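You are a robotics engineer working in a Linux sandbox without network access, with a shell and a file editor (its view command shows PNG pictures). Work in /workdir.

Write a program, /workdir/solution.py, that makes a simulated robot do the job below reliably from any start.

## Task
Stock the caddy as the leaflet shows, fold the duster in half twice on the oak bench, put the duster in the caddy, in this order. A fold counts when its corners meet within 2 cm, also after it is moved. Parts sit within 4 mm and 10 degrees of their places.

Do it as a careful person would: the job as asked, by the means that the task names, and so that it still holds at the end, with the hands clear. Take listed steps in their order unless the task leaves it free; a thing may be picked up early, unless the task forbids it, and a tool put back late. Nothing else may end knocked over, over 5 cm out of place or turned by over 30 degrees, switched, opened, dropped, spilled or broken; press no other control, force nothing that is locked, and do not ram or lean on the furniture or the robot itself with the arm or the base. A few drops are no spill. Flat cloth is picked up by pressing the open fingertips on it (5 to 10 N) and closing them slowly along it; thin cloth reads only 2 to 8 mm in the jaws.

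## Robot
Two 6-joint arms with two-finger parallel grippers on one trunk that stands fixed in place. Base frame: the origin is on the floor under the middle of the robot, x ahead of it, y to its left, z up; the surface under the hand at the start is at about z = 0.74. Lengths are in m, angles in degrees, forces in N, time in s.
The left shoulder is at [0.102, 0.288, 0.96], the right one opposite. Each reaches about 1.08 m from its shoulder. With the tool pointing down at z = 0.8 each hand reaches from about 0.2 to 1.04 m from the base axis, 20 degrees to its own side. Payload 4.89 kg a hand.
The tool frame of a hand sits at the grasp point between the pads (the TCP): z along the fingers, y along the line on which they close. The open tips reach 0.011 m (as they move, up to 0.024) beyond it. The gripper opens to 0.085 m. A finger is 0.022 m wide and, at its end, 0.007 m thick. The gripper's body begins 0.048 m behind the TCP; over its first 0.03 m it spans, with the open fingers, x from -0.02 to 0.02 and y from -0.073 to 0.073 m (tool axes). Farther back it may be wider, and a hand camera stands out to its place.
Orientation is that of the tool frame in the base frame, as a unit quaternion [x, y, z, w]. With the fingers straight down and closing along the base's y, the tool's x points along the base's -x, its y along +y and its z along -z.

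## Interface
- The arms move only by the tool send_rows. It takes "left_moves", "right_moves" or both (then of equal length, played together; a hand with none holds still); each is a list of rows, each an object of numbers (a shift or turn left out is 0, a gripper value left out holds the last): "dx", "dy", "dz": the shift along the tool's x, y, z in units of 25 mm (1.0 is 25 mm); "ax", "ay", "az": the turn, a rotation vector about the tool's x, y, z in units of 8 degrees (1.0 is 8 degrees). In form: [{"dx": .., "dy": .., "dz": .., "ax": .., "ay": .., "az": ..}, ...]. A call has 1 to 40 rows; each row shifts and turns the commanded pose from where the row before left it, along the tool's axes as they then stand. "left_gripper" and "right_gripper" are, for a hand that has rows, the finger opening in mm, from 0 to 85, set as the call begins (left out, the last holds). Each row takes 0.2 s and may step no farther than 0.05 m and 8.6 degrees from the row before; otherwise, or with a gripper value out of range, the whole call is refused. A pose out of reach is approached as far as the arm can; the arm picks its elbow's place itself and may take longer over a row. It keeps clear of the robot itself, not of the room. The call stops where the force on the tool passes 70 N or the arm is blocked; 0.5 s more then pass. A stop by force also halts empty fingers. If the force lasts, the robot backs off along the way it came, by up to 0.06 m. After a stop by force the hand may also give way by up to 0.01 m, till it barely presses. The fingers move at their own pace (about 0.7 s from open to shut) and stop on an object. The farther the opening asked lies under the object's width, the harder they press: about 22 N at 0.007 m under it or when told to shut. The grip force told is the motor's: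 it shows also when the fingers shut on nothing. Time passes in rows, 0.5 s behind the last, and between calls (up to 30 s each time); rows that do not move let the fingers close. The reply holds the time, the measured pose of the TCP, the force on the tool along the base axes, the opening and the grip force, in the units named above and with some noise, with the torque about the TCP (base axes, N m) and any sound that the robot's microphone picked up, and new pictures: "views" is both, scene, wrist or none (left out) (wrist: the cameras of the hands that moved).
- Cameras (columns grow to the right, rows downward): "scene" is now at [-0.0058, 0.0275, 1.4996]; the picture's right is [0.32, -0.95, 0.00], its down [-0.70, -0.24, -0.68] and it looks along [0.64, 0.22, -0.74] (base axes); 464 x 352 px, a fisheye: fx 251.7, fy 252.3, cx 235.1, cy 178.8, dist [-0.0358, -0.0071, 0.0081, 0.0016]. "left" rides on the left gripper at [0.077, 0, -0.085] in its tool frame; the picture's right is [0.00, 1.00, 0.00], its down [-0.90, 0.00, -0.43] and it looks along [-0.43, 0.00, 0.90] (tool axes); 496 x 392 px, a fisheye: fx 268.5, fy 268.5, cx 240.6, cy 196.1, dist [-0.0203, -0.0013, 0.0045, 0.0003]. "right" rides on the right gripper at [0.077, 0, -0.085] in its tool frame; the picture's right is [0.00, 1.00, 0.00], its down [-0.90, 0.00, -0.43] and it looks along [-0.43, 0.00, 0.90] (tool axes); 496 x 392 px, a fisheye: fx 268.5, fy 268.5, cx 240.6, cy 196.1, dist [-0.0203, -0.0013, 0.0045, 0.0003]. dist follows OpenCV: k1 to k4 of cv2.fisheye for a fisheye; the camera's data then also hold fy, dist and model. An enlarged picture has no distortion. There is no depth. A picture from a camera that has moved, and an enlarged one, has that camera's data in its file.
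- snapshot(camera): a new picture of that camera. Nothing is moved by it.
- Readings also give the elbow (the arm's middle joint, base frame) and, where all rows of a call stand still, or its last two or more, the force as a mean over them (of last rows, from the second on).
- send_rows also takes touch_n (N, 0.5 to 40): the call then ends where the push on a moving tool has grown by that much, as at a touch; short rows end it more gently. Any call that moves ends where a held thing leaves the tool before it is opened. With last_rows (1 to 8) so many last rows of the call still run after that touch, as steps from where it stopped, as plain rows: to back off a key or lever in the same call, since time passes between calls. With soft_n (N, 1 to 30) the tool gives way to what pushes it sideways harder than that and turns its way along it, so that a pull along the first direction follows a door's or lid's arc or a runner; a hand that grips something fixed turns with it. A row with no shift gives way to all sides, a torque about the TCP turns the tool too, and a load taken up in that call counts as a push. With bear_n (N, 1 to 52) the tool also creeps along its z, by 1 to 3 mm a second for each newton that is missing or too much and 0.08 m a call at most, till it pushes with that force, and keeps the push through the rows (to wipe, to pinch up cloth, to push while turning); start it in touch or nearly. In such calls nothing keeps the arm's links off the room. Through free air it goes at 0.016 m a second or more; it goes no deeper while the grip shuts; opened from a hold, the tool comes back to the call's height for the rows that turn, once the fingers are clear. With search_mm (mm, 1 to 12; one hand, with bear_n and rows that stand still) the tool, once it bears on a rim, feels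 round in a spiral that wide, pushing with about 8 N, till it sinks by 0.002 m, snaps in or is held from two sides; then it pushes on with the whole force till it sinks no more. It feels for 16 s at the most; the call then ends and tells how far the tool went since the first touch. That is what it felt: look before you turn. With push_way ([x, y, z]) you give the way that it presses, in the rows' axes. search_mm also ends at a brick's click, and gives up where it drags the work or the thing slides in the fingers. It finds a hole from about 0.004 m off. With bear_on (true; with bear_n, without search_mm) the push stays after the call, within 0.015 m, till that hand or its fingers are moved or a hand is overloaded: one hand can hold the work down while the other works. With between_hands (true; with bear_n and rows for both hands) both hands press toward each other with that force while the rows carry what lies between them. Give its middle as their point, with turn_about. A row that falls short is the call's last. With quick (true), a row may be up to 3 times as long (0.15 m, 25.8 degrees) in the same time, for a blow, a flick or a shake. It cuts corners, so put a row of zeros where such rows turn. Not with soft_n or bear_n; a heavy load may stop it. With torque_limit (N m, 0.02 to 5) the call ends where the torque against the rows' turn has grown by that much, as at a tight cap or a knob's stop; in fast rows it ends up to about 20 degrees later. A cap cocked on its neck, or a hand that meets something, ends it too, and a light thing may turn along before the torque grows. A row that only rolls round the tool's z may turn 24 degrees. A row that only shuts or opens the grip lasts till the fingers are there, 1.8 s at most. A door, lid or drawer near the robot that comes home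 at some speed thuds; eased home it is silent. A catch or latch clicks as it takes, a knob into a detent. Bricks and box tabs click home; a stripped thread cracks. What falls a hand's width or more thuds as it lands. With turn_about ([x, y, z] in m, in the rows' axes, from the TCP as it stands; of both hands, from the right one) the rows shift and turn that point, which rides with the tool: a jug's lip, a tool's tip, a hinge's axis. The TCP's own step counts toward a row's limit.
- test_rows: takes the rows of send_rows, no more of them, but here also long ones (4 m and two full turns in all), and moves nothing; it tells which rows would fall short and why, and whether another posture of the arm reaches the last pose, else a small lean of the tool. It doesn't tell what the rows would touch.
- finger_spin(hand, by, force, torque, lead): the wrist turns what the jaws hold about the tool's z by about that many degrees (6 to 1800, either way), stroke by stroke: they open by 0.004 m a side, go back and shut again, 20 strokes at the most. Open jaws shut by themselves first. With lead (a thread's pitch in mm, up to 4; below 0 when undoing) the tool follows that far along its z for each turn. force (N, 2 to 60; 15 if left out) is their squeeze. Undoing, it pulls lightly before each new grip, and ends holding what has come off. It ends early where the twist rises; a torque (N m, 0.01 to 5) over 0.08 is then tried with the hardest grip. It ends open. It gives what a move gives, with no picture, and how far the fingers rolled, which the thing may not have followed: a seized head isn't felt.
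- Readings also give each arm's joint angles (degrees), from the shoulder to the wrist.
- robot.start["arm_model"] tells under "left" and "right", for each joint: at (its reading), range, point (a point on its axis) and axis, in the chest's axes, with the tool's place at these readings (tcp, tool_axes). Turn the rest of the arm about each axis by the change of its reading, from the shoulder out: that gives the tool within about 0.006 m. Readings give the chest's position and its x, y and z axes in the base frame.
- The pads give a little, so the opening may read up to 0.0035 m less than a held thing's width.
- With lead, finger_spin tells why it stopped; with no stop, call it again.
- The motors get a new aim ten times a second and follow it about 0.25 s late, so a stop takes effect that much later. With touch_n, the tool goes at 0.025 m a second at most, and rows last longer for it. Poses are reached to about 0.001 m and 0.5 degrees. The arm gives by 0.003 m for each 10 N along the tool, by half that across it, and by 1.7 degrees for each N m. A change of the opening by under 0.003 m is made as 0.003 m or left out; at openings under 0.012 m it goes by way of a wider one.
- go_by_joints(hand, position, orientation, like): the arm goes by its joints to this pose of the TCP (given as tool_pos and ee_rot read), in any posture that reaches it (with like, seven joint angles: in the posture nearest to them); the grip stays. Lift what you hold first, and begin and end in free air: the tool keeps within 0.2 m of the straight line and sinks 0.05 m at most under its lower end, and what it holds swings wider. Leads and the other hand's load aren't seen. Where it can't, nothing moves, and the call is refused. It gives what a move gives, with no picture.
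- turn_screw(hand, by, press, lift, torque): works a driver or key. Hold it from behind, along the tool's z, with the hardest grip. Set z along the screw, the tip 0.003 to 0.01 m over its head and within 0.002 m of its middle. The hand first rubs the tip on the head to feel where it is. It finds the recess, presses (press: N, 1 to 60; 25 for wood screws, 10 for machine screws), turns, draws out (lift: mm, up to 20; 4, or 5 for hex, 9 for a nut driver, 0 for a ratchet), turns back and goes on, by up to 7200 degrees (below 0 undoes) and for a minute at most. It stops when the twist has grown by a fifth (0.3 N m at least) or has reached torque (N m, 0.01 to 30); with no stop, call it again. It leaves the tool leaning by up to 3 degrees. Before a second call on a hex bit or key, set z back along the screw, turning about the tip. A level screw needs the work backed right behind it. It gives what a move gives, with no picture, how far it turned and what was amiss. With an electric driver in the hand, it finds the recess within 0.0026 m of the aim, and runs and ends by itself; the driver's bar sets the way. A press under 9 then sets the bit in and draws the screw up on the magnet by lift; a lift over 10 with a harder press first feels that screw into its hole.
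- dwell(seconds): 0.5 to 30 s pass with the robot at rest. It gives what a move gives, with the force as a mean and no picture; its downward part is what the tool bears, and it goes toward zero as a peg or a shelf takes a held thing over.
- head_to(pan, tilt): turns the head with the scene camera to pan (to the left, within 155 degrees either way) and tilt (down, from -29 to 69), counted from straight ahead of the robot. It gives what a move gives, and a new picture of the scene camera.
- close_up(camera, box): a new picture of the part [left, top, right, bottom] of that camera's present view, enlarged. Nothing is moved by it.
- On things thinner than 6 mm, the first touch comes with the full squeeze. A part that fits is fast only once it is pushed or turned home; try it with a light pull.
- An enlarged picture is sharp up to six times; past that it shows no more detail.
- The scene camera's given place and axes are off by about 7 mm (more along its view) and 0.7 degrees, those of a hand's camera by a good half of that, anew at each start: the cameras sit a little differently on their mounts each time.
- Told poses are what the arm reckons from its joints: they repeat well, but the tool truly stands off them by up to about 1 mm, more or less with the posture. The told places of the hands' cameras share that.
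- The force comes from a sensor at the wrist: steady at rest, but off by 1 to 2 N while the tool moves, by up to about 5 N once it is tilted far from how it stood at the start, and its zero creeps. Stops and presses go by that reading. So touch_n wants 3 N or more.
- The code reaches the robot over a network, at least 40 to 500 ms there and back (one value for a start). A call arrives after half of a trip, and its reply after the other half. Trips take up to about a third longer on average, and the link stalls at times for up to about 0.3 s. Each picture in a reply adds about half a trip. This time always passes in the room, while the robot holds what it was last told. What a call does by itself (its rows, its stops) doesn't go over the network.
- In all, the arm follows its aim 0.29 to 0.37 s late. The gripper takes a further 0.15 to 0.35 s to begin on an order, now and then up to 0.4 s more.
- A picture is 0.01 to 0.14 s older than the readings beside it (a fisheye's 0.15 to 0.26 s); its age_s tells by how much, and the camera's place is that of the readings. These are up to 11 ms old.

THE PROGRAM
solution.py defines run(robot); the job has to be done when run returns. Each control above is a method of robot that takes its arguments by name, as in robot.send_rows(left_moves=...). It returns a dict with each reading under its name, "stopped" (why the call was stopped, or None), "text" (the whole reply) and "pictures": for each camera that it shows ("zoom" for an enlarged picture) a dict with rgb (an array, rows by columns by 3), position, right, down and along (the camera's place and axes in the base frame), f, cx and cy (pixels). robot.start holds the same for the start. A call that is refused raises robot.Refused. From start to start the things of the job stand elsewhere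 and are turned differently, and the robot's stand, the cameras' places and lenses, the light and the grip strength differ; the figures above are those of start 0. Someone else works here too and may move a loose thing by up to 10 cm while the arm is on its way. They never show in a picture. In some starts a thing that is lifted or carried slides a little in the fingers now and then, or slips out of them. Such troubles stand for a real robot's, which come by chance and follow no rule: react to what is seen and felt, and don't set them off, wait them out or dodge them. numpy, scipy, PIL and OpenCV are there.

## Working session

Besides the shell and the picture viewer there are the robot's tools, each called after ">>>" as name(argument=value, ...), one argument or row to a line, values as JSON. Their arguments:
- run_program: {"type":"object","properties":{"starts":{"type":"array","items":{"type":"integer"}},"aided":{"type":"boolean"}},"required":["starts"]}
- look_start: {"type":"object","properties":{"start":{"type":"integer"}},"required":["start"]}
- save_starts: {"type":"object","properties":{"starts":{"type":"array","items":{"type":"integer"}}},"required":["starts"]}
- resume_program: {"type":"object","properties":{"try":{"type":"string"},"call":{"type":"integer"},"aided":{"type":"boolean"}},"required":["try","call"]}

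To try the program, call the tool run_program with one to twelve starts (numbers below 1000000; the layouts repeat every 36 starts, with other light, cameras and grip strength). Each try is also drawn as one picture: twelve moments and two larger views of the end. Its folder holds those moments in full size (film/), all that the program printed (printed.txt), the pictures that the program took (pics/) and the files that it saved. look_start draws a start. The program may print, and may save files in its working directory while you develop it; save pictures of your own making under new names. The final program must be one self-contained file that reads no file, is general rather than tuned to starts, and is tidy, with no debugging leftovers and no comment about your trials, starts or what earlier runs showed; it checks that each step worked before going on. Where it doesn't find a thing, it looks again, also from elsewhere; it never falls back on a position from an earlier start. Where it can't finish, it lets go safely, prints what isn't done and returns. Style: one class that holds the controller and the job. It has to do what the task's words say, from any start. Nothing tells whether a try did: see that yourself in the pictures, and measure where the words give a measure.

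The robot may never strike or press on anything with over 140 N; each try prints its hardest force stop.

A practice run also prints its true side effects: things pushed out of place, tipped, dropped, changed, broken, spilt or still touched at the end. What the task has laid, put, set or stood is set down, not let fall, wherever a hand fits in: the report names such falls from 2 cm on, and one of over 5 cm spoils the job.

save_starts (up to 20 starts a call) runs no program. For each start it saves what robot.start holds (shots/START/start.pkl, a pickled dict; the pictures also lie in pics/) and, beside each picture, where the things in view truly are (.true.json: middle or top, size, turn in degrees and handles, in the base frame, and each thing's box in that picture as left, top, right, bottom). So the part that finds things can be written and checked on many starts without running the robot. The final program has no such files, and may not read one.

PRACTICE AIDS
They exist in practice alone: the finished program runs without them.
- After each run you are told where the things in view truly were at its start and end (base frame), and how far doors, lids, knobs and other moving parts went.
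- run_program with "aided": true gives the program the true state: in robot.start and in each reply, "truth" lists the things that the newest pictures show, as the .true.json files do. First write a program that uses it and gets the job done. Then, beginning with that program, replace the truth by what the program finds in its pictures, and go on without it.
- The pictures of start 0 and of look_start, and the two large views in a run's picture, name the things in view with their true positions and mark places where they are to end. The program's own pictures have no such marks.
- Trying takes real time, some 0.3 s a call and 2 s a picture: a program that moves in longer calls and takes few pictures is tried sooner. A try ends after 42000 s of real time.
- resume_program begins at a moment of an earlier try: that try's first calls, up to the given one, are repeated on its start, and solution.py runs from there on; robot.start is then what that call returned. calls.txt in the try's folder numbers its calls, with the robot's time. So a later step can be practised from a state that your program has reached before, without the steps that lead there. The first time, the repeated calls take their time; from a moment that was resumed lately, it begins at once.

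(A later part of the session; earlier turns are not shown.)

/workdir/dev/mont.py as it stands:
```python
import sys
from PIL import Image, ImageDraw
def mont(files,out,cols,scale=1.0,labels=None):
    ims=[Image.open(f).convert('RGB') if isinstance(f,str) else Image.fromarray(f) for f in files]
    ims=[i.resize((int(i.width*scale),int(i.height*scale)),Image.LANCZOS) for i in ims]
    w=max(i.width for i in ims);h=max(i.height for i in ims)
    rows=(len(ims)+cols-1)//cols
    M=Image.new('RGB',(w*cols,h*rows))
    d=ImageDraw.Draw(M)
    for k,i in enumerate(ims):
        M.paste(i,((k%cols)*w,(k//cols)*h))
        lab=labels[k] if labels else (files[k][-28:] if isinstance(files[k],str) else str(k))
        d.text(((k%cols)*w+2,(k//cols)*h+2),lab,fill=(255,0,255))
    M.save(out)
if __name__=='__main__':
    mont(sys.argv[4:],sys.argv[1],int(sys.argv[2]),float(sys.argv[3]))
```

>>> run_program(
  starts=[0,1,2,3,4,5,7,13,23,26,31,34],
  aided=true,
)

```text
start 0: the program ran to its end; ended at 361 s after 139 calls; force stops 0; side effects: none; picture: runs/021_start0/film.png
truly, at the start (base frame, m): stubby brush middle [0.499, 0.344, 0.786], turned -158.0 degrees; air puffer middle [0.643, 0.434, 0.795], turned 141.0 degrees; cleaner bottle middle [0.582, 0.459, 0.785], turned 41.0 degrees; swab tube middle [0.435, 0.467, 0.783], turned -29.0 degrees; duster middle [0.638, 0.136, 0.759], its own corners [[0.581, 0.111, 0.741], [0.549, 0.187, 0.741], [0.624, 0.12, 0.776], [0.659, 0.075, 0.741]], 21% lying open; oak bench top [0.678, 0.08, 0.74], turned -90.0 degrees; caddy top [0.521, -0.225, 0.746], turned -90.0 degrees; cleaning job board middle [0.548, 0.415, 0.744], turned -90.0 degrees; caddy middle [0.548, -0.225, 0.755], turned -90.0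 degrees; leaflet middle [0.846, 0.062, 0.873], turned -99.0 degrees
truly, at the end (base frame, m): stubby brush middle [0.499, 0.344, 0.786], turned -164.0 degrees; air puffer middle [0.643, 0.434, 0.795], turned 141.0 degrees; cleaner bottle middle [0.582, 0.459, 0.785], turned 41.0 degrees; swab tube middle [0.435, 0.467, 0.783], turned -29.0 degrees; duster middle [0.532, 0.094, 0.742], its own corners [[0.646, -0.059, 0.745], [0.643, 0.254, 0.753], [0.377, 0.245, 0.749], [0.385, -0.068, 0.742]], 91% lying open; oak bench top [0.678, 0.08, 0.74], turned -90.0 degrees; caddy top [0.54, -0.202, 0.746], turned -96.0 degrees; leaflet middle [0.846, 0.062, 0.873], turned -99.0 degrees; caddy middle [0.567, -0.205, 0.755], turned -96.0 degrees; cleaning job board middle [0.548, 0.415, 0.744], turned -90.0 degrees

start 1: the program ran to its end; ended at 367 s after 134 calls; force stops 0; side effects: none; picture: runs/021_start1/film.png
truly, at the start (base frame, m): stubby brush middle [0.679, 0.364, 0.786], turned -134.0 degrees; air puffer middle [0.487, 0.298, 0.795], turned -100.0 degrees; cleaner bottle middle [0.474, 0.385, 0.785], turned 51.0 degrees; swab tube middle [0.609, 0.349, 0.783], turned -93.0 degrees; duster middle [0.688, 0.004, 0.761], its own corners [[0.632, -0.032, 0.741], [0.588, 0.054, 0.741], [0.728, -0.046, 0.779], [0.7, -0.05, 0.745]], 21% lying open; oak bench top [0.728, -0.02, 0.74], turned -90.0 degrees; caddy top [0.571, -0.325, 0.746], turned -90.0 degrees; caddy middle [0.598, -0.325, 0.755], turned -90.0 degrees; cleaning job board middle [0.59, 0.312, 0.744], turned -91.0 degrees; leaflet middle [0.874, 0.042, 0.873], turned -96.0 degrees
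truly, at the end (base frame, m): stubby brush middle [0.679, 0.364, 0.786], turned -134.0 degrees; air puffer middle [0.487, 0.298, 0.795], turned -100.0 degrees; cleaner bottle middle [0.474, 0.385, 0.785], turned 51.0 degrees; swab tube middle [0.609, 0.349, 0.783], turned -93.0 degrees; duster middle [0.585, -0.026, 0.742], its own corners [[0.439, -0.137, 0.75], [0.72, -0.126, 0.767], [0.719, 0.134, 0.757], [0.425, 0.118, 0.741]], 88% lying open; oak bench top [0.728, -0.02, 0.74], turned -90.0 degrees; caddy top [0.571, -0.325, 0.746], turned -90.0 degrees; leaflet middle [0.874, 0.042, 0.873], turned -96.0 degrees; caddy middle [0.598, -0.325, 0.755], turned -90.0 degrees; cleaning job board middle [0.59, 0.312, 0.744], turned -91.0 degrees

start 2: the program ran to its end; ended at 327 s after 122 calls; force stops 1, the hardest at 70 N; side effects: none; picture: runs/021_start2/film.png
truly, at the start (base frame, m): stubby brush middle [0.524, 0.291, 0.786], turned -1.0 degrees; air puffer middle [0.649, 0.345, 0.795], turned 60.0 degrees; cleaner bottle middle [0.656, 0.254, 0.754], turned 0.0 degrees; swab tube middle [0.483, 0.337, 0.783], turned -104.0 degrees; duster middle [0.684, 0.045, 0.758], its own corners [[0.628, 0.005, 0.741], [0.589, 0.09, 0.741], [0.742, 0.022, 0.741], [0.697, -0.048, 0.741]], 24% lying open; oak bench top [0.728, 0.03, 0.74], turned -90.0 degrees; caddy top [0.571, -0.275, 0.746], turned -90.0 degrees; caddy middle [0.598, -0.275, 0.755], turned -90.0 degrees; cleaning job board middle [0.598, 0.365, 0.744], turned -90.0 degrees; leaflet middle [0.895, 0.088, 0.873], turned -85.0 degrees
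truly, at the end (base frame, m): stubby brush middle [0.524, 0.291, 0.786], turned -1.0 degrees; air puffer middle [0.649, 0.345, 0.795], turned 60.0 degrees; cleaner bottle middle [0.656, 0.254, 0.754], turned 0.0 degrees; swab tube middle [0.483, 0.337, 0.783], turned -104.0 degrees; duster middle [0.54, 0.136, 0.754], its own corners [[0.61, 0.043, 0.764], [0.545, 0.279, 0.779], [0.557, 0.076, 0.742], [0.528, 0.008, 0.744]], 29% lying open; oak bench top [0.728, 0.03, 0.74], turned -90.0 degrees; caddy top [0.684, -0.154, 0.746], turned 14.0 degrees; cleaning job board middle [0.598, 0.365, 0.744], turned -90.0 degrees; caddy middle [0.677, -0.128, 0.755], turned 14.0 degrees; leaflet middle [0.895, 0.088, 0.873], turned -85.0 degrees

start 3: the program ran to its end; ended at 328 s after 108 calls; force stops 2, the hardest at 80 N; side effects: none; picture: runs/021_start3/film.png
truly, at the start (base frame, m): stubby brush middle [0.761, 0.425, 0.752], turned -92.0 degrees; air puffer middle [0.623, 0.42, 0.795], turned -4.0 degrees; cleaner bottle middle [0.509, 0.29, 0.754], turned -2.0 degrees; swab tube middle [0.555, 0.484, 0.783], turned 78.0 degrees; duster middle [0.614, 0.087, 0.759], its own corners [[0.54, 0.021, 0.741], [0.505, 0.121, 0.741], [0.723, 0.087, 0.759], [0.638, 0.004, 0.741]], 26% lying open; oak bench top [0.728, 0.08, 0.74], turned -90.0 degrees; caddy top [0.571, -0.225, 0.746], turned -90.0 degrees; caddy middle [0.598, -0.225, 0.755], turned -90.0 degrees; cleaning job board middle [0.598, 0.415, 0.744], turned -90.0 degrees; leaflet middle [0.891, 0.15, 0.873], turned -87.0 degrees
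truly, at the end (base frame, m): stubby brush middle [0.761, 0.425, 0.752], turned -92.0 degrees; air puffer middle [0.609, 0.416, 0.795], turned -4.0 degrees; cleaner bottle middle [0.498, 0.289, 0.754], turned 5.0 degrees; swab tube middle [0.501, 0.478, 0.758], turned 93.0 degrees; duster middle [0.542, 0.129, 0.758], its own corners [[0.576, 0.308, 0.741], [0.563, 0.126, 0.741], [0.602, -0.018, 0.753], [0.62, 0.103, 0.761]], 31% lying open; oak bench top [0.728, 0.08, 0.74], turned -90.0 degrees; caddy top [0.659, -0.064, 0.746], turned -2.0 degrees; cleaning job board middle [0.584, 0.412, 0.744], turned -91.0 degrees; caddy middle [0.66, -0.037, 0.755], turned -2.0 degrees; leaflet middle [0.891, 0.15, 0.873], turned -87.0 degrees

start 4: the program ran to its end; ended at 359 s after 128 calls; force stops 0; side effects: none; picture: runs/021_start4/film.png
truly, at the start (base frame, m): stubby brush middle [0.639, 0.45, 0.786], turned -144.0 degrees; air puffer middle [0.513, 0.48, 0.795], turned -8.0 degrees; cleaner bottle middle [0.668, 0.387, 0.785], turned 97.0 degrees; swab tube middle [0.597, 0.461, 0.783], turned 119.0 degrees; duster middle [0.718, 0.129, 0.762], its own corners [[0.663, 0.102, 0.741], [0.637, 0.184, 0.741], [0.799, 0.139, 0.741], [0.748, 0.027, 0.741]], 22% lying open; oak bench top [0.778, 0.13, 0.74], turned -90.0 degrees; caddy top [0.621, -0.175, 0.746], turned -90.0 degrees; cleaning job board middle [0.623, 0.431, 0.744], turned -103.0 degrees; caddy middle [0.648, -0.175, 0.755], turned -90.0 degrees
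truly, at the end (base frame, m): stubby brush middle [0.64, 0.455, 0.786], turned -144.0 degrees; air puffer middle [0.513, 0.484, 0.795], turned -7.0 degrees; cleaner bottle middle [0.669, 0.392, 0.785], turned 97.0 degrees; swab tube middle [0.598, 0.466, 0.783], turned 119.0 degrees; duster middle [0.627, 0.129, 0.742], its own corners [[0.777, 0.284, 0.754], [0.469, 0.279, 0.742], [0.474, 0.026, 0.743], [0.769, 0.023, 0.763]], 90% lying open; oak bench top [0.778, 0.13, 0.74], turned -90.0 degrees; caddy top [0.621, -0.175, 0.746], turned -90.0 degrees; leaflet middle [0.958, 0.215, 0.873], turned -83.0 degrees; caddy middle [0.648, -0.175, 0.755], turned -90.0 degrees; cleaning job board middle [0.624, 0.437, 0.744], turned -103.0 degrees

start 5: the program ran to its end; ended at 360 s after 114 calls; force stops 0; side effects: none; picture: runs/021_start5/film.png
truly, at the start (base frame, m): stubby brush middle [0.577, 0.311, 0.786], turned -43.0 degrees; air puffer middle [0.426, 0.362, 0.795], turned 84.0 degrees; cleaner bottle middle [0.454, 0.432, 0.785], turned 13.0 degrees; swab tube middle [0.665, 0.39, 0.783], turned 20.0 degrees; duster middle [0.619, 0.037, 0.759], its own corners [[0.56, -0.011, 0.741], [0.527, 0.083, 0.741], [0.69, 0.0, 0.741], [0.666, -0.058, 0.741]], 22% lying open; oak bench top [0.678, 0.03, 0.74], turned -90.0 degrees; caddy top [0.521, -0.275, 0.746], turned -90.0 degrees; cleaning job board middle [0.548, 0.365, 0.744], turned -90.0 degrees; caddy middle [0.548, -0.275, 0.755], turned -90.0 degrees; leaflet middle [0.851, 0.035, 0.873], turned -96.0 degrees
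truly, at the end (base frame, m): stubby brush middle [0.577, 0.311, 0.786], turned -43.0 degrees; air puffer middle [0.426, 0.362, 0.795], turned 84.0 degrees; cleaner bottle middle [0.454, 0.432, 0.785], turned 13.0 degrees; swab tube middle [0.665, 0.39, 0.783], turned 20.0 degrees; duster middle [0.611, 0.087, 0.746], its own corners [[0.452, 0.08, 0.754], [0.651, -0.127, 0.757], [0.515, 0.123, 0.743], [0.662, 0.289, 0.742]], 51% lying open; oak bench top [0.678, 0.03, 0.74], turned -90.0 degrees; caddy top [0.521, -0.275, 0.746], turned -90.0 degrees; caddy middle [0.548, -0.275, 0.755], turned -90.0 degrees; cleaning job board middle [0.548, 0.365, 0.744], turned -90.0 degrees; leaflet middle [0.851, 0.035, 0.873], turned -96.0 degrees

start 7: the program ran to its end; ended at 308 s after 118 calls; force stops 0; side effects: none; picture: runs/021_start7/film.png
truly, at the start (base frame, m): stubby brush middle [0.58, 0.335, 0.786], turned 75.0 degrees; air puffer middle [0.772, 0.321, 0.795], turned -52.0 degrees; cleaner bottle middle [0.665, 0.342, 0.785], turned -105.0 degrees; swab tube middle [0.535, 0.411, 0.783], turned -122.0 degrees; duster middle [0.701, 0.088, 0.759], its own corners [[0.617, 0.042, 0.743], [0.614, 0.15, 0.741], [0.683, 0.078, 0.789], [0.701, -0.017, 0.741]], 22% lying open; oak bench top [0.778, 0.03, 0.74], turned -90.0 degrees; caddy top [0.621, -0.275, 0.746], turned -90.0 degrees; cleaning job board middle [0.648, 0.365, 0.744], turned -90.0 degrees; caddy middle [0.648, -0.275, 0.755], turned -90.0 degrees
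truly, at the end (base frame, m): stubby brush middle [0.562, 0.332, 0.786], turned 67.0 degrees; air puffer middle [0.81, 0.341, 0.761], turned -98.0 degrees; cleaner bottle middle [0.648, 0.326, 0.785], turned -113.0 degrees; swab tube middle [0.528, 0.414, 0.783], turned -130.0 degrees; duster middle [0.632, 0.039, 0.742], its own corners [[0.485, -0.127, 0.741], [0.484, 0.17, 0.763], [0.776, 0.204, 0.755], [0.762, -0.088, 0.761]], 97% lying open; oak bench top [0.778, 0.03, 0.74], turned -90.0 degrees; caddy top [0.621, -0.275, 0.746], turned -90.0 degrees; leaflet middle [0.957, 0.008, 0.873], turned -89.0 degrees; caddy middle [0.648, -0.275, 0.755], turned -90.0 degrees; cleaning job board middle [0.633, 0.352, 0.744], turned -98.0 degrees

start 13: the program ran to its end; ended at 298 s after 113 calls; force stops 1, the hardest at 187 N; side effects: none; picture: runs/021_start13/film.png
truly, at the start (base frame, m): stubby brush middle [0.537, 0.244, 0.786], turned -151.0 degrees; air puffer middle [0.497, 0.119, 0.761], turned -23.0 degrees; cleaner bottle middle [0.43, 0.313, 0.785], turned 53.0 degrees; swab tube middle [0.387, 0.247, 0.749], turned -93.0 degrees; duster middle [0.571, -0.045, 0.763], its own corners [[0.525, -0.095, 0.741], [0.488, -0.007, 0.741], [0.573, -0.06, 0.797], [0.589, -0.136, 0.741]], 19% lying open; oak bench top [0.678, -0.07, 0.74], turned -90.0 degrees; caddy top [0.521, -0.375, 0.746], turned -90.0 degrees; caddy middle [0.548, -0.375, 0.755], turned -90.0 degrees; cleaning job board middle [0.548, 0.265, 0.744], turned -90.0 degrees; leaflet middle [0.837, 0.036, 0.873], turned -95.0 degrees
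truly, at the end (base frame, m): stubby brush middle [0.537, 0.244, 0.786], turned -151.0 degrees; air puffer middle [0.437, 0.122, 0.761], turned 10.0 degrees; cleaner bottle middle [0.43, 0.313, 0.785], turned 53.0 degrees; swab tube middle [0.387, 0.247, 0.749], turned -93.0 degrees; duster middle [0.508, -0.249, 0.765], its own corners [[0.592, -0.227, 0.743], [0.474, -0.237, 0.774], [0.614, -0.231, 0.741], [0.5, -0.19, 0.763]], 16% lying open; oak bench top [0.678, -0.07, 0.74], turned -90.0 degrees; caddy top [0.522, -0.384, 0.746], turned -88.0 degrees; caddy middle [0.549, -0.383, 0.755], turned -88.0 degrees; cleaning job board middle [0.548, 0.265, 0.744], turned -90.0 degrees; leaflet middle [0.837, 0.036, 0.873], turned -95.0 degrees

start 23: the program ran to its end; ended at 365 s after 128 calls; force stops 0; side effects: none; picture: runs/021_start23/film.png
truly, at the start (base frame, m): stubby brush middle [0.675, 0.386, 0.786], turned -141.0 degrees; air puffer middle [0.568, 0.428, 0.795], turned 125.0 degrees; cleaner bottle middle [0.656, 0.435, 0.785], turned -86.0 degrees; swab tube middle [0.489, 0.286, 0.783], turned 144.0 degrees; duster middle [0.635, 0.096, 0.761], its own corners [[0.574, 0.032, 0.742], [0.548, 0.137, 0.747], [0.641, 0.07, 0.798], [0.634, 0.023, 0.741]], 20% lying open; oak bench top [0.678, 0.03, 0.74], turned -90.0 degrees; caddy top [0.521, -0.275, 0.746], turned -90.0 degrees; cleaning job board middle [0.566, 0.359, 0.744], turned -88.0 degrees; leaflet middle [0.846, 0.015, 0.873], turned -87.0 degrees; caddy middle [0.548, -0.275, 0.755], turned -90.0 degrees
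truly, at the end (base frame, m): stubby brush middle [0.675, 0.386, 0.786], turned -141.0 degrees; air puffer middle [0.568, 0.428, 0.795], turned 125.0 degrees; cleaner bottle middle [0.656, 0.435, 0.785], turned -86.0 degrees; swab tube middle [0.489, 0.286, 0.783], turned 144.0 degrees; duster middle [0.546, 0.06, 0.742], its own corners [[0.641, -0.102, 0.746], [0.393, -0.083, 0.752], [0.404, 0.225, 0.741], [0.671, 0.167, 0.761]], 87% lying open; oak bench top [0.678, 0.03, 0.74], turned -90.0 degrees; caddy top [0.521, -0.275, 0.746], turned -90.0 degrees; leaflet middle [0.846, 0.015, 0.873], turned -87.0 degrees; cleaning job board middle [0.566, 0.359, 0.744], turned -88.0 degrees; caddy middle [0.548, -0.275, 0.755], turned -90.0 degrees

start 26: the program ran to its end; ended at 334 s after 120 calls; force stops 0; side effects: none; picture: runs/021_start26/film.png
truly, at the start (base frame, m): stubby brush middle [0.443, 0.408, 0.786], turned -9.0 degrees; air puffer middle [0.617, 0.301, 0.795], turned 4.0 degrees; cleaner bottle middle [0.547, 0.363, 0.785], turned 150.0 degrees; swab tube middle [0.456, 0.255, 0.749], turned -180.0 degrees; duster middle [0.671, 0.085, 0.76], its own corners [[0.612, 0.067, 0.741], [0.573, 0.132, 0.741], [0.669, 0.057, 0.788], [0.69, 0.01, 0.741]], 21% lying open; oak bench top [0.678, 0.03, 0.74], turned -90.0 degrees; caddy top [0.521, -0.275, 0.746], turned -90.0 degrees; cleaning job board middle [0.548, 0.365, 0.744], turned -90.0 degrees; caddy middle [0.548, -0.275, 0.755], turned -90.0 degrees; leaflet middle [0.855, 0.11, 0.873], turned -82.0 degrees
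truly, at the end (base frame, m): stubby brush middle [0.443, 0.408, 0.786], turned -9.0 degrees; air puffer middle [0.617, 0.301, 0.795], turned 4.0 degrees; cleaner bottle middle [0.547, 0.363, 0.785], turned 150.0 degrees; swab tube middle [0.484, 0.256, 0.749], turned 2.0 degrees; duster middle [0.535, 0.054, 0.742], its own corners [[0.675, 0.199, 0.756], [0.688, -0.093, 0.756], [0.388, -0.107, 0.741], [0.388, 0.207, 0.757]], 93% lying open; oak bench top [0.678, 0.03, 0.74], turned -90.0 degrees; caddy top [0.521, -0.275, 0.746], turned -90.0 degrees; leaflet middle [0.855, 0.11, 0.873], turned -82.0 degrees; caddy middle [0.548, -0.275, 0.755], turned -90.0 degrees; cleaning job board middle [0.548, 0.365, 0.744], turned -90.0 degrees

start 31: the program ran to its end; ended at 364 s after 137 calls; force stops 4, the hardest at 94 N; side effects: none; picture: runs/021_start31/film.png
truly, at the start (base frame, m): stubby brush middle [0.67, 0.382, 0.786], turned 106.0 degrees; air puffer middle [0.665, 0.313, 0.795], turned -156.0 degrees; cleaner bottle middle [0.556, 0.328, 0.785], turned 146.0 degrees; swab tube middle [0.502, 0.426, 0.783], turned -99.0 degrees; duster middle [0.619, 0.086, 0.759], its own corners [[0.558, 0.061, 0.741], [0.521, 0.137, 0.741], [0.638, 0.044, 0.786], [0.68, -0.006, 0.752]], 21% lying open; oak bench top [0.678, 0.03, 0.74], turned -90.0 degrees; caddy top [0.521, -0.275, 0.746], turned -90.0 degrees; caddy middle [0.548, -0.275, 0.755], turned -90.0 degrees; leaflet middle [0.819, 0.007, 0.873], turned -96.0 degrees; cleaning job board middle [0.548, 0.365, 0.744], turned -90.0 degrees
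truly, at the end (base frame, m): stubby brush middle [0.67, 0.382, 0.786], turned 106.0 degrees; air puffer middle [0.665, 0.313, 0.795], turned -156.0 degrees; cleaner bottle middle [0.556, 0.328, 0.785], turned 146.0 degrees; swab tube middle [0.502, 0.426, 0.783], turned -99.0 degrees; duster middle [0.484, 0.085, 0.742], its own corners [[0.346, -0.035, 0.697], [0.348, 0.173, 0.738], [0.639, 0.132, 0.752], [0.567, -0.077, 0.747]], 73% lying open; oak bench top [0.678, 0.03, 0.74], turned -90.0 degrees; caddy top [0.701, -0.106, 0.746], turned 0.0 degrees; caddy middle [0.701, -0.079, 0.755], turned 0.0 degrees; cleaning job board middle [0.548, 0.365, 0.744], turned -90.0 degrees; leaflet middle [0.904, 0.029, 0.873], turned -90.0 degrees

start 34: the program ran to its end; ended at 338 s after 118 calls; force stops 0; side effects: none; picture: runs/021_start34/film.png
truly, at the start (base frame, m): stubby brush middle [0.665, 0.318, 0.786], turned 171.0 degrees; air puffer middle [0.471, 0.326, 0.761], turned -81.0 degrees; cleaner bottle middle [0.748, 0.296, 0.785], turned -105.0 degrees; swab tube middle [0.616, 0.304, 0.783], turned -176.0 degrees; duster middle [0.676, -0.06, 0.76], its own corners [[0.623, -0.116, 0.741], [0.58, -0.017, 0.741], [0.688, -0.099, 0.795], [0.734, -0.141, 0.741]], 20% lying open; oak bench top [0.778, -0.07, 0.74], turned -90.0 degrees; caddy top [0.621, -0.375, 0.746], turned -90.0 degrees; cleaning job board middle [0.648, 0.265, 0.744], turned -90.0 degrees; caddy middle [0.648, -0.375, 0.755], turned -90.0 degrees; leaflet middle [0.968, -0.076, 0.873], turned -93.0 degrees
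truly, at the end (base frame, m): stubby brush middle [0.665, 0.318, 0.786], turned 171.0 degrees; air puffer middle [0.471, 0.326, 0.761], turned -81.0 degrees; cleaner bottle middle [0.748, 0.296, 0.785], turned -105.0 degrees; swab tube middle [0.616, 0.304, 0.783], turned -176.0 degrees; duster middle [0.642, -0.056, 0.743], its own corners [[0.761, -0.211, 0.752], [0.502, -0.212, 0.743], [0.487, 0.1, 0.741], [0.741, 0.084, 0.756]], 84% lying open; oak bench top [0.778, -0.07, 0.74], turned -90.0 degrees; caddy top [0.621, -0.375, 0.746], turned -90.0 degrees; leaflet middle [0.968, -0.076, 0.873], turned -93.0 degrees; caddy middle [0.648, -0.375, 0.755], turned -90.0 degrees; cleaning job board middle [0.648, 0.265, 0.744], turned -90.0 degrees
```

```bash
cd /workdir; for n in 0 1 4 7 26; do echo "== $n"; grep -E "^(ONE|PAIR|STRETCH|STOP|SHORT|NOREACH|QUAD|  area)" runs/021_start$n/log.txt | cut -c1-110 | awk '{printf "%s | ", $0} /area/{print ""}' | sed 's/ real.*call/ c/; s/\[ *[-0-9. ]*\] \[ *[-0-9. ]*\]//' | cut -c1-230; done; python3 dev/mont.py /tmp/m.png 9 0.39 $(for n in 0 1 4 7 26 34; do ls runs/021_start$n/o0*.png; done)
```

```text
== 0
  area 0.0204 t 7.2 c 5 | 
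ONE 0 left True 86 |   area 0.031 t 39.3 c 16 | 
ONE 1 left True 116 |   area 0.0318 t 73.0 c 27 | 
ONE 2 left True 13 |   area 0.0342 t 104.5 c 38 | 
ONE 3 right True 91 |   area 0.043 t 143.0 c 51 | 
PAIR 4 -1.39 [(True, 57), (False, 145)] 0.299 -97 | STRETCH 0.262 0.329  0.0027 0.0044 |   area 0.0506 t 185.7 c 68 | 
PAIR 5 3.56 [(True, 88), (True, 82)] 0.256 -57 | SHORT right 0.021 time_s: 197.9 left_tool_pos: [0.4927, 0.0826, 0.7614] left_ee_rot: [0.482, 0.876, 0.005, 0.0 | SHORT right 0.021 time_s: 207.3 left_tool_pos: [0.4923, 0.0829, 0.77
QUAD [0.318, 0.282, 0.317, 0.284] [-0.004, 0.006] [0.002, 0.005, 0.003, 0.003] | PAIR 6 6.29 [(True, 88), (True, 94)] 0.317 -89 | STOP stopped in row 3 (right hand): the force on the tool changed by as much as was asked; the comma
QUAD [0.32, 0.286, 0.317, 0.286] [-0.004, 0.007] [0.006, 0.002, 0.004, 0.002] | PAIR 7 6.16 [(True, 94), (True, 90)] 0.314 -88 | STOP stopped in row 4 (right hand): the force on the tool changed by as much as was asked; the comman
QUAD [0.319, 0.288, 0.317, 0.288] [-0.004, 0.005] [0.001, 0.005, 0.004, 0.005] | PAIR 8 6.2 [(True, 86), (True, 91)] 0.319 -92 | STOP stopped in row 4 (left hand): the force on the tool changed by as much as was asked; the command
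== 1
  area 0.0206 t 6.9 c 5 | 
ONE 0 right True 113 |   area 0.0176 t 36.6 c 16 | 
ONE 1 left True 92 |   area 0.0294 t 77.1 c 29 | 
ONE 2 left True 79 |   area 0.0313 t 112.5 c 42 | 
ONE 3 right True 90 |   area 0.0383 t 147.2 c 53 | 
PAIR 4 2.87 [(True, 117), (True, 86)] 0.291 -75 | STRETCH 0.239 0.331  0.0023 0.0029 |   area 0.0429 t 196.9 c 70 | 
PAIR 5 0.16 [(True, 59), (False, 90)] 0.252 -140 | STOP stopped in row 12 (left hand): the force on the tool changed by as much as was asked; the commanded pose  | SHORT left 0.036 time_s: 221.5 left_tool_pos: [0.4413, 0.1292, 1.1
QUAD [0.28, 0.312, 0.282, 0.316] [-0.005, 0.002] [0.006, 0.004, 0.005, 0.009] | PAIR 6 3.23 [(True, 95), (False, 91)] 0.276 -91 | STOP stopped in row 6 (left hand): the force on the tool changed by as much as was asked; the comman
QUAD [0.286, 0.319, 0.281, 0.318] [-0.008, 0.004] [0.01, 0.005, 0.007, 0.008] | PAIR 7 5.9 [(True, 94), (True, 90)] 0.273 -91 | STOP stopped in row 5 (left hand): the force on the tool changed by as much as was asked; the commande
QUAD [0.285, 0.305, 0.277, 0.322] [-0.008, 0.01] [0.005, 0.003, 0.003, 0.008] | PAIR 8 3.41 [(True, 91), (False, 90)] 0.284 -90 | STOP stopped in row 4 (left hand): the force on the tool changed by as much as was asked; the comman
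== 4
  area 0.0201 t 7.8 c 5 | 
ONE 0 right True 98 | SHORT right 0.161 time_s: 30.8 left_tool_pos: [0.6077, 0.4801, 1.0086] left_ee_rot: [0.0, 1.0, -0.002, -0.004] | SHORT right 0.387 time_s: 32.0 left_tool_pos: [0.6077, 0.4801, 1.0086] left_ee_rot: [0.0, 1.0, 
ONE 1 right True 101 | SHORT right 0.121 time_s: 68.8 left_tool_pos: [0.6082, 0.4804, 1.0103] left_ee_rot: [0.0, 1.0, 0.001, -0.002]  | SHORT right 0.417 time_s: 70.0 left_tool_pos: [0.6083, 0.4801, 1.0103] left_ee_rot: [0.0, 1.0,
ONE 2 left True 99 |   area 0.0236 t 117.2 c 42 | 
ONE 3 left True 143 |   area 0.0272 t 148.3 c 53 | 
ONE 4 left True 92 |   area 0.0401 t 179.7 c 64 | 
PAIR 5 0.82 [(False, 108), (True, 86)] 0.302 -98 | STRETCH 0.259 0.33  0.0032 0.0028 |   area 0.0557 t 230.2 c 81 | 
PAIR 6 3.94 [(True, 92), (True, 55)] 0.277 -34 | STOP stopped in row 6 (left hand): the force on the tool changed by as much as was asked; the commanded pose n | SHORT left 0.037 time_s: 256.3 left_tool_pos: [0.4935, 0.2783, 1.109
QUAD [0.279, 0.282, 0.28, 0.285] [-0.003, 0.01] [0.003, 0.005, 0.001, 0.001] | PAIR 7 6.47 [(True, 91), (True, 92)] 0.277 -89 | STOP stopped in row 6 (left hand): the force on the tool changed by as much as was asked; the commande
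QUAD [0.284, 0.311, 0.282, 0.312] [-0.006, 0.002] [0.005, 0.003, 0.006, 0.006] | PAIR 8 6.41 [(True, 94), (True, 89)] 0.278 -90 | STOP stopped in row 4 (left hand): the force on the tool changed by as much as was asked; the comman
== 7
  area 0.0209 t 6.9 c 5 | 
ONE 0 left True 80 |   area 0.0284 t 38.7 c 16 | 
ONE 1 left True 43 |   area 0.0284 t 65.9 c 27 | 
ONE 2 left True 112 |   area 0.0211 t 97.2 c 38 | 
ONE 3 left False 98 |   area 0.0328 t 127.1 c 49 | 
ONE 4 left True 101 |   area 0.0294 t 157.2 c 60 | 
ONE 5 left True 111 |   area 0.0392 t 185.4 c 71 | 
PAIR 6 -1.54 [(True, 83), (False, 70)] 0.347 -104 | STRETCH 0.293 0.33  0.0036 0.0041 |   area 0.0507 t 227.6 c 88 | 
PAIR 7 4.21 [(True, 65), (True, 89)] 0.278 -148 | STOP stopped in row 8 (left hand): the force on the tool changed by as much as was asked; the commanded pose n | SHORT left 0.033 time_s: 250.8 left_tool_pos: [0.4929, 0.1816, 1.10
QUAD [0.321, 0.284, 0.304, 0.288] [-0.008, 0.006] [0.007, 0.011, 0.003, 0.004] | PAIR 8 5.31 [(True, 93), (True, 108)] 0.309 -92 | STOP stopped in row 4 (left hand): the force on the tool changed by as much as was asked; the comma
== 26
  area 0.0188 t 7.3 c 5 | 
ONE 0 left True 72 |   area 0.0255 t 37.5 c 16 | 
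ONE 1 left True 134 |   area 0.0191 t 69.3 c 27 | 
ONE 2 left True 71 |   area 0.0257 t 98.5 c 38 | 
ONE 3 left True 86 |   area 0.0252 t 129.3 c 49 | 
ONE 4 left True 45 | SHORT left 0.008 time_s: 138.5 left_tool_pos: [0.5099, 0.3298, 0.7716] left_ee_rot: [-0.387, 0.922, -0.004, 0. |   area 0.0339 t 161.8 c 60 | 
ONE 5 right True 88 |   area 0.0404 t 197.8 c 73 | 
PAIR 6 -1.84 [(False, 146), (True, 63)] 0.278 -115 | STOP stopped in row 11 (right hand): the force on the tool changed by as much as was asked; the commanded pose | SHORT left 0.022 time_s: 225.7 left_tool_pos: [0.3924, 0.1929, 1
PAIR 7 3.26 [(True, 77), (True, 62)] 0.3 -36 | STOP stopped in row 6 (right hand): the force on the tool changed by as much as was asked; the commanded pose  | SHORT left 0.028 time_s: 275.4 left_tool_pos: [0.3939, 0.1872, 1.1105]
QUAD [0.264, 0.184, 0.295, 0.408] [-0.034, 0.063] [0.062, 0.001, 0.001, 0.042] | PAIR 8 2.57 [(True, 95), (True, 63)] 0.298 -84 | STOP stopped in row 5 (left hand): the force on the tool changed by as much as was asked; the comman
```

View /tmp/m.png

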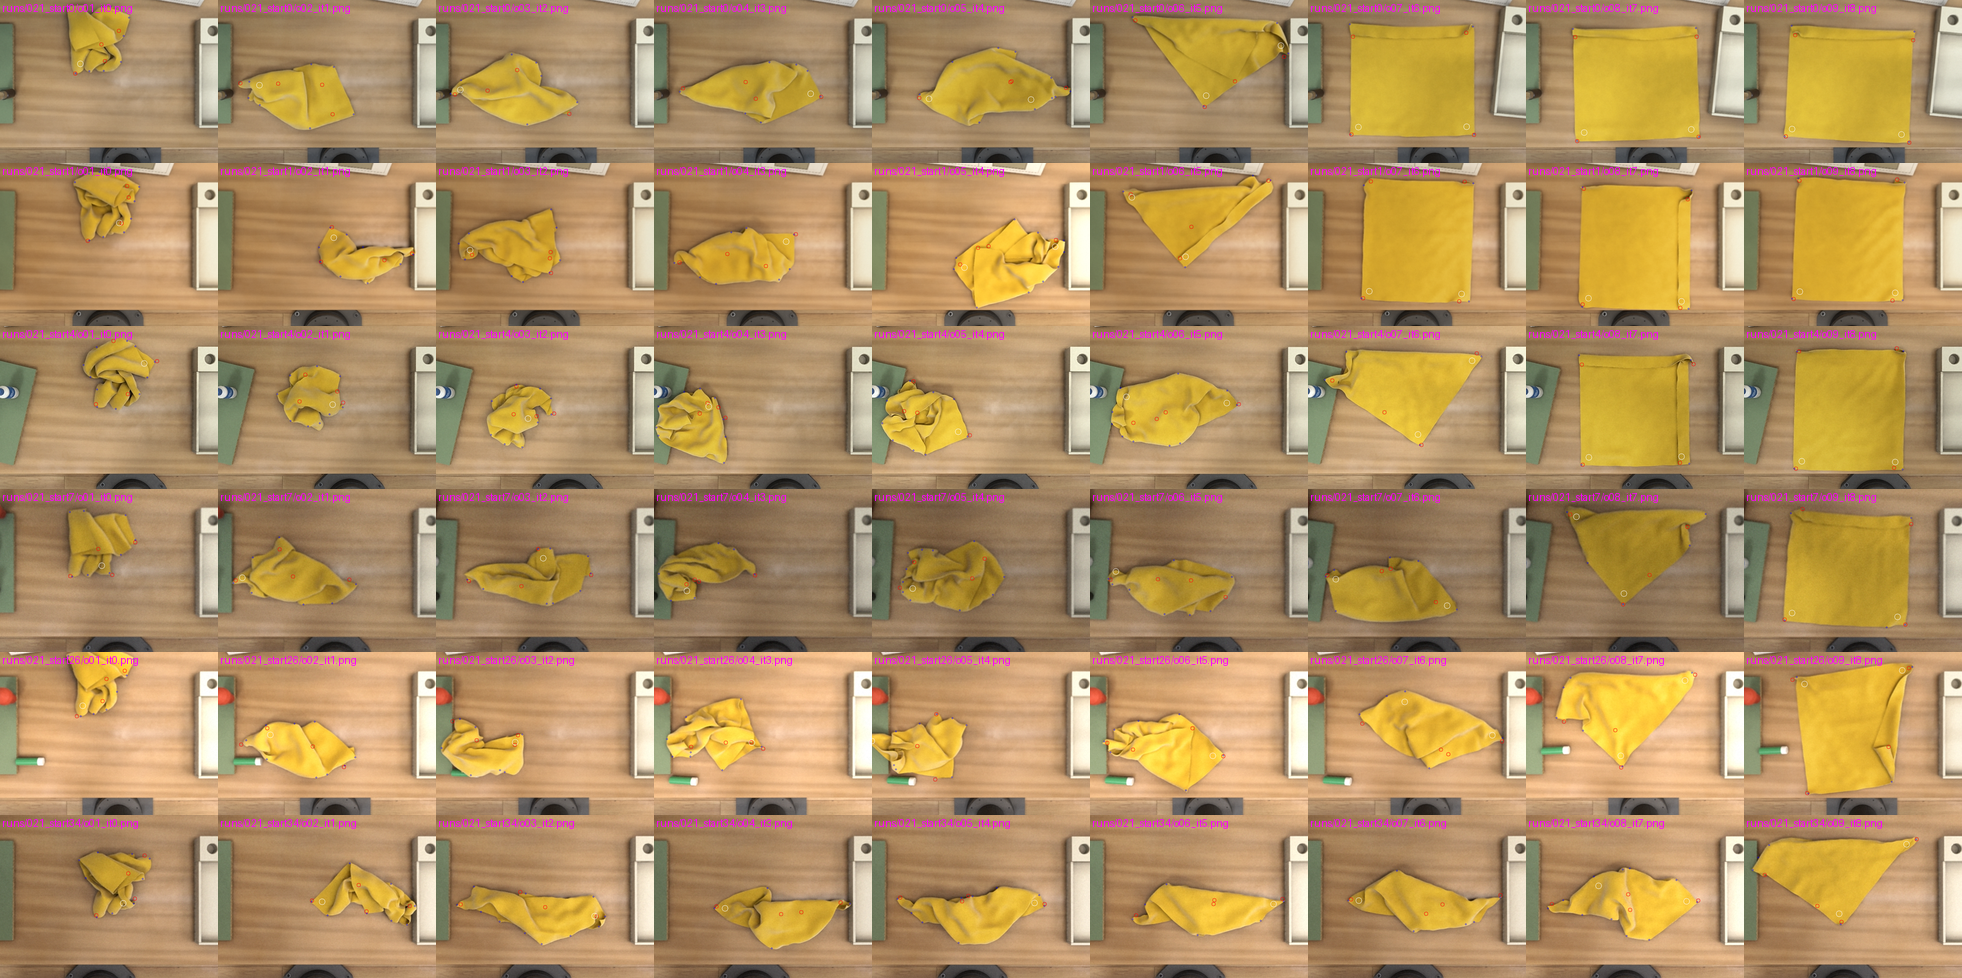

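```bash
cd /workdir; cat > dev/lg.sh <<'E'
#!/bin/bash
# lg.sh run starts...
r=$1; shift
for n in "$@"; do echo "== $n"; grep -E "^(ONE|PAIR|STRETCH|STOP|SHORT|NOREACH|PINCH|ERR|  area)" /workdir/runs/${r}_start$n/log.txt | sed -E 's/ time_s.*//; s/STOP stopped in row [0-9]+ \(([a-z]+) hand\): the force on the tool changed.*//; s/(STOP.{70}).*/\1/; s/ real.*call/ c/; s/\[ *[-0-9. ]*\] \[ *[-0-9. ]*\]//; s/PINCH w/P/; s/[{}'"'"'()]//g; s/left/l/g; s/right/r/g; s/True/T/g; s/False/F/g' | awk '{printf "%s | ", $0} /area/{print ""}' | cut -c1-260; done
E
bash dev/lg.sh 021 2 3 13 31; python3 dev/mont.py /tmp/m.png 9 0.39 $(for n in 2 3 5 13 23 31; do ls runs/021_start$n/o0*.png; done)
```

```text
== 2
  area 0.0229 t 6.8 c 5 | 
ONE 0 r T 90 | P 50 r: 0.0029, 0.7631 |   area 0.0282 t 44.1 c 18 | 
ONE 1 r T 99 | SHORT r 0.009 | SHORT r 0.016 | P 50 r: 0.0, 0.7799 | SHORT r 0.021 | P 65 r: 0.0, 0.7812 | P 65 r: 0.0072, 0.7627 | SHORT r 0.013 | SHORT r 0.009 |   area 0.0108 t 105.2 c 45 | 
ONE 2 l T 111 | SHORT l 0.009 | STOP stopped in row 6 l hand: the held thing l the tool; the comma | SHORT l 0.009 | STOP stopped in row 2 l hand: the held thing l the tool; the comma | P 50 l: 0.032, 0.7727 |   area 0.0125 t 139.7 c 56 | 
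ONE 3 l T 112 | STOP stopped in row 2 l hand: the held thing l the tool; the comma | P 50 l: 0.0346, 0.7663 |   area 0.0132 t 175.0 c 67 | 
ONE 4 l T 105 | P 50 l: 0.0011, 0.7624 | P 65 l: 0.0104, 0.7589 |   area 0.0337 t 215.3 c 85 | 
ONE 5 r T 78 | STOP stopped in row 11 r hand: the force on the tool passed its limi | SHORT r 0.016 | NOREACH |   area 0.0337 t 230.0 c 90 | 
ONE 6 r T 78 | SHORT r 0.01 | P 50 r: 0.0331, 0.7671 |   area 0.0325 t 271.2 c 103 | 
ONE 7 l T 68 | P 50 l: 0.0032, 0.7619 |   area 0.0356 t 299.2 c 114 | 
ONE 8 l T 85 | P 50 l: 0.0029, 0.7621 | 
== 3
  area 0.0232 t 7.2 c 5 | 
ONE 0 r T 74 | P 50 r: 0.0032, 0.7636 | SHORT r 0.029 |   area 0.0256 t 47.5 c 18 | 
ONE 1 r T 45 | P 50 r: 0.0076, 0.7659 | SHORT r 0.03 | SHORT r 0.011 |   area 0.0213 t 87.5 c 31 | 
ONE 2 r T 72 | SHORT r 0.01 | SHORT r 0.022 | P 50 r: 0.0, 0.7859 | P 65 r: 0.0059, 0.7645 | SHORT r 0.025 |   area 0.022 t 139.3 c 51 | 
ONE 3 r T 79 | P 50 r: 0.0024, 0.7626 | SHORT r 0.029 | STOP stopped in row 14 r hand: the force on the tool passed its limi | SHORT r 0.021 |   area 0.0331 t 177.6 c 64 | 
ONE 4 l T 75 | P 50 l: 0.0351, 0.7693 |   area 0.0123 t 215.9 c 75 | 
ONE 5 l T 51 | STOP stopped in row 10 l hand: the force on the tool passed its limit | SHORT l 0.018 | NOREACH |   area 0.0195 t 224.3 c 78 | 
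ONE 6 l T 75 | P 50 l: 0.0027, 0.763 |   area 0.0235 t 257.9 c 89 | 
ONE 7 l T 158 | P 50 l: 0.0024, 0.7662 |   area 0.0309 t 295.9 c 100 | 
ONE 8 l T 47 | P 50 l: 0.0032, 0.7688 | 
== 13
  area 0.0181 t 6.1 c 5 | 
ONE 0 r T 94 | P 50 r: 0.0069, 0.764 |   area 0.0327 t 34.3 c 16 | 
ONE 1 l F 69 | P 50 l: 0.0037, 0.7609 | STOP stopped in row 14 l hand: the force on the tool passed its limit | SHORT l 0.022 |   area 0.0286 t 67.8 c 29 | 
ONE 2 l T 93 | P 50 l: 0.0032, 0.7612 |   area 0.029 t 101.7 c 42 | 
ONE 3 l T 26 | P 50 l: 0.0313, 0.7703 | STOP stopped in row 2 l hand: the held thing l the tool; the comma | SHORT l 0.063 |   area 0.0309 t 135.6 c 55 | 
ONE 4 l T 34 | P 50 l: 0.0037, 0.7665 |   area 0.0304 t 169.7 c 68 | 
ONE 5 l T 91 | P 50 l: 0.0023, 0.7641 |   area 0.0289 t 207.5 c 81 | 
ONE 6 l T 88 | P 50 l: 0.0023, 0.7623 |   area 0.0312 t 241.0 c 94 | 
ONE 7 r T 99 | P 50 r: 0.0044, 0.764 |   area 0.0228 t 273.5 c 105 | 
ONE 8 r T 132 | P 50 r: 0.0053, 0.7676 | SHORT r 0.009 | 
== 31
  area 0.0201 t 7.5 c 5 | 
ONE 0 r T 110 | P 50 r: 0.0015, 0.7618 |   area 0.0306 t 43.0 c 18 | 
ONE 1 r T 89 | P 50 r: 0.0072, 0.7658 | SHORT r 0.019 | SHORT r 0.022 |   area 0.0184 t 78.2 c 31 | 
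ONE 2 r T 111 | SHORT r 0.009 | SHORT r 0.022 | P 50 r: 0.0023, 0.7856 |   area 0.0331 t 115.3 c 44 | 
ONE 3 l T 89 | P 50 l: 0.0019, 0.762 |   area 0.0358 t 143.3 c 55 | 
ONE 4 l T 4 | P 50 l: 0.0027, 0.7608 |   area 0.0373 t 176.0 c 66 | 
PAIR 5 -2.96 [T, 30, F, 157] 0.297 -75 | P 50 l: 0.0023, 0.7609, r: 0.0365, 0.7661 | STRETCH 0.256 0.329  0.0023 0.0365 | STOP stopped in row 18 r hand: the force on the tool passed its limi | SHORT l 0.023 | SHORT r 0.051 | SHORT r 0.01 |   area 0.0516 t 220.
PAIR 6 2.52 [T, 33, T, 87] 0.278 -159 | P 50 l: 0.0046, 0.761, r: 0.008, 0.7617 |  | SHORT l 0.034 | SHORT r 0.033 | STRETCH 0.236 0.263  0.0046 0.003 | STOP stopped in row 18 r hand: the force on the tool passed its limi | SHORT l 0.051 | SHORT r 0.071 |   ar
PAIR 7 0.37 [T, 87, F, 81] 0.296 -91 | SHORT r 0.009 | SHORT r 0.021 | P 50 l: 0.0042, 0.7625, r: 0.0, 0.7848 | P 65 r: 0.0091, 0.762 |  | SHORT l 0.041 | SHORT r 0.039 | STRETCH 0.243 0.25  0.0042 0.0091 | STOP stopped in row 18 r hand: the force on the tool 
PAIR 8 3.06 [F, 93, T, 89] 0.265 -103 | P 50 l: 0.0049, 0.7615, r: 0.0027, 0.7612 |  | SHORT l 0.046 | SHORT r 0.047 | STRETCH 0.226 0.237  0.0049 0.0027 | STOP stopped in row 18 r hand: the force on the tool passed its limi | SHORT l 0.049 | SHORT r 0.072 | 
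```

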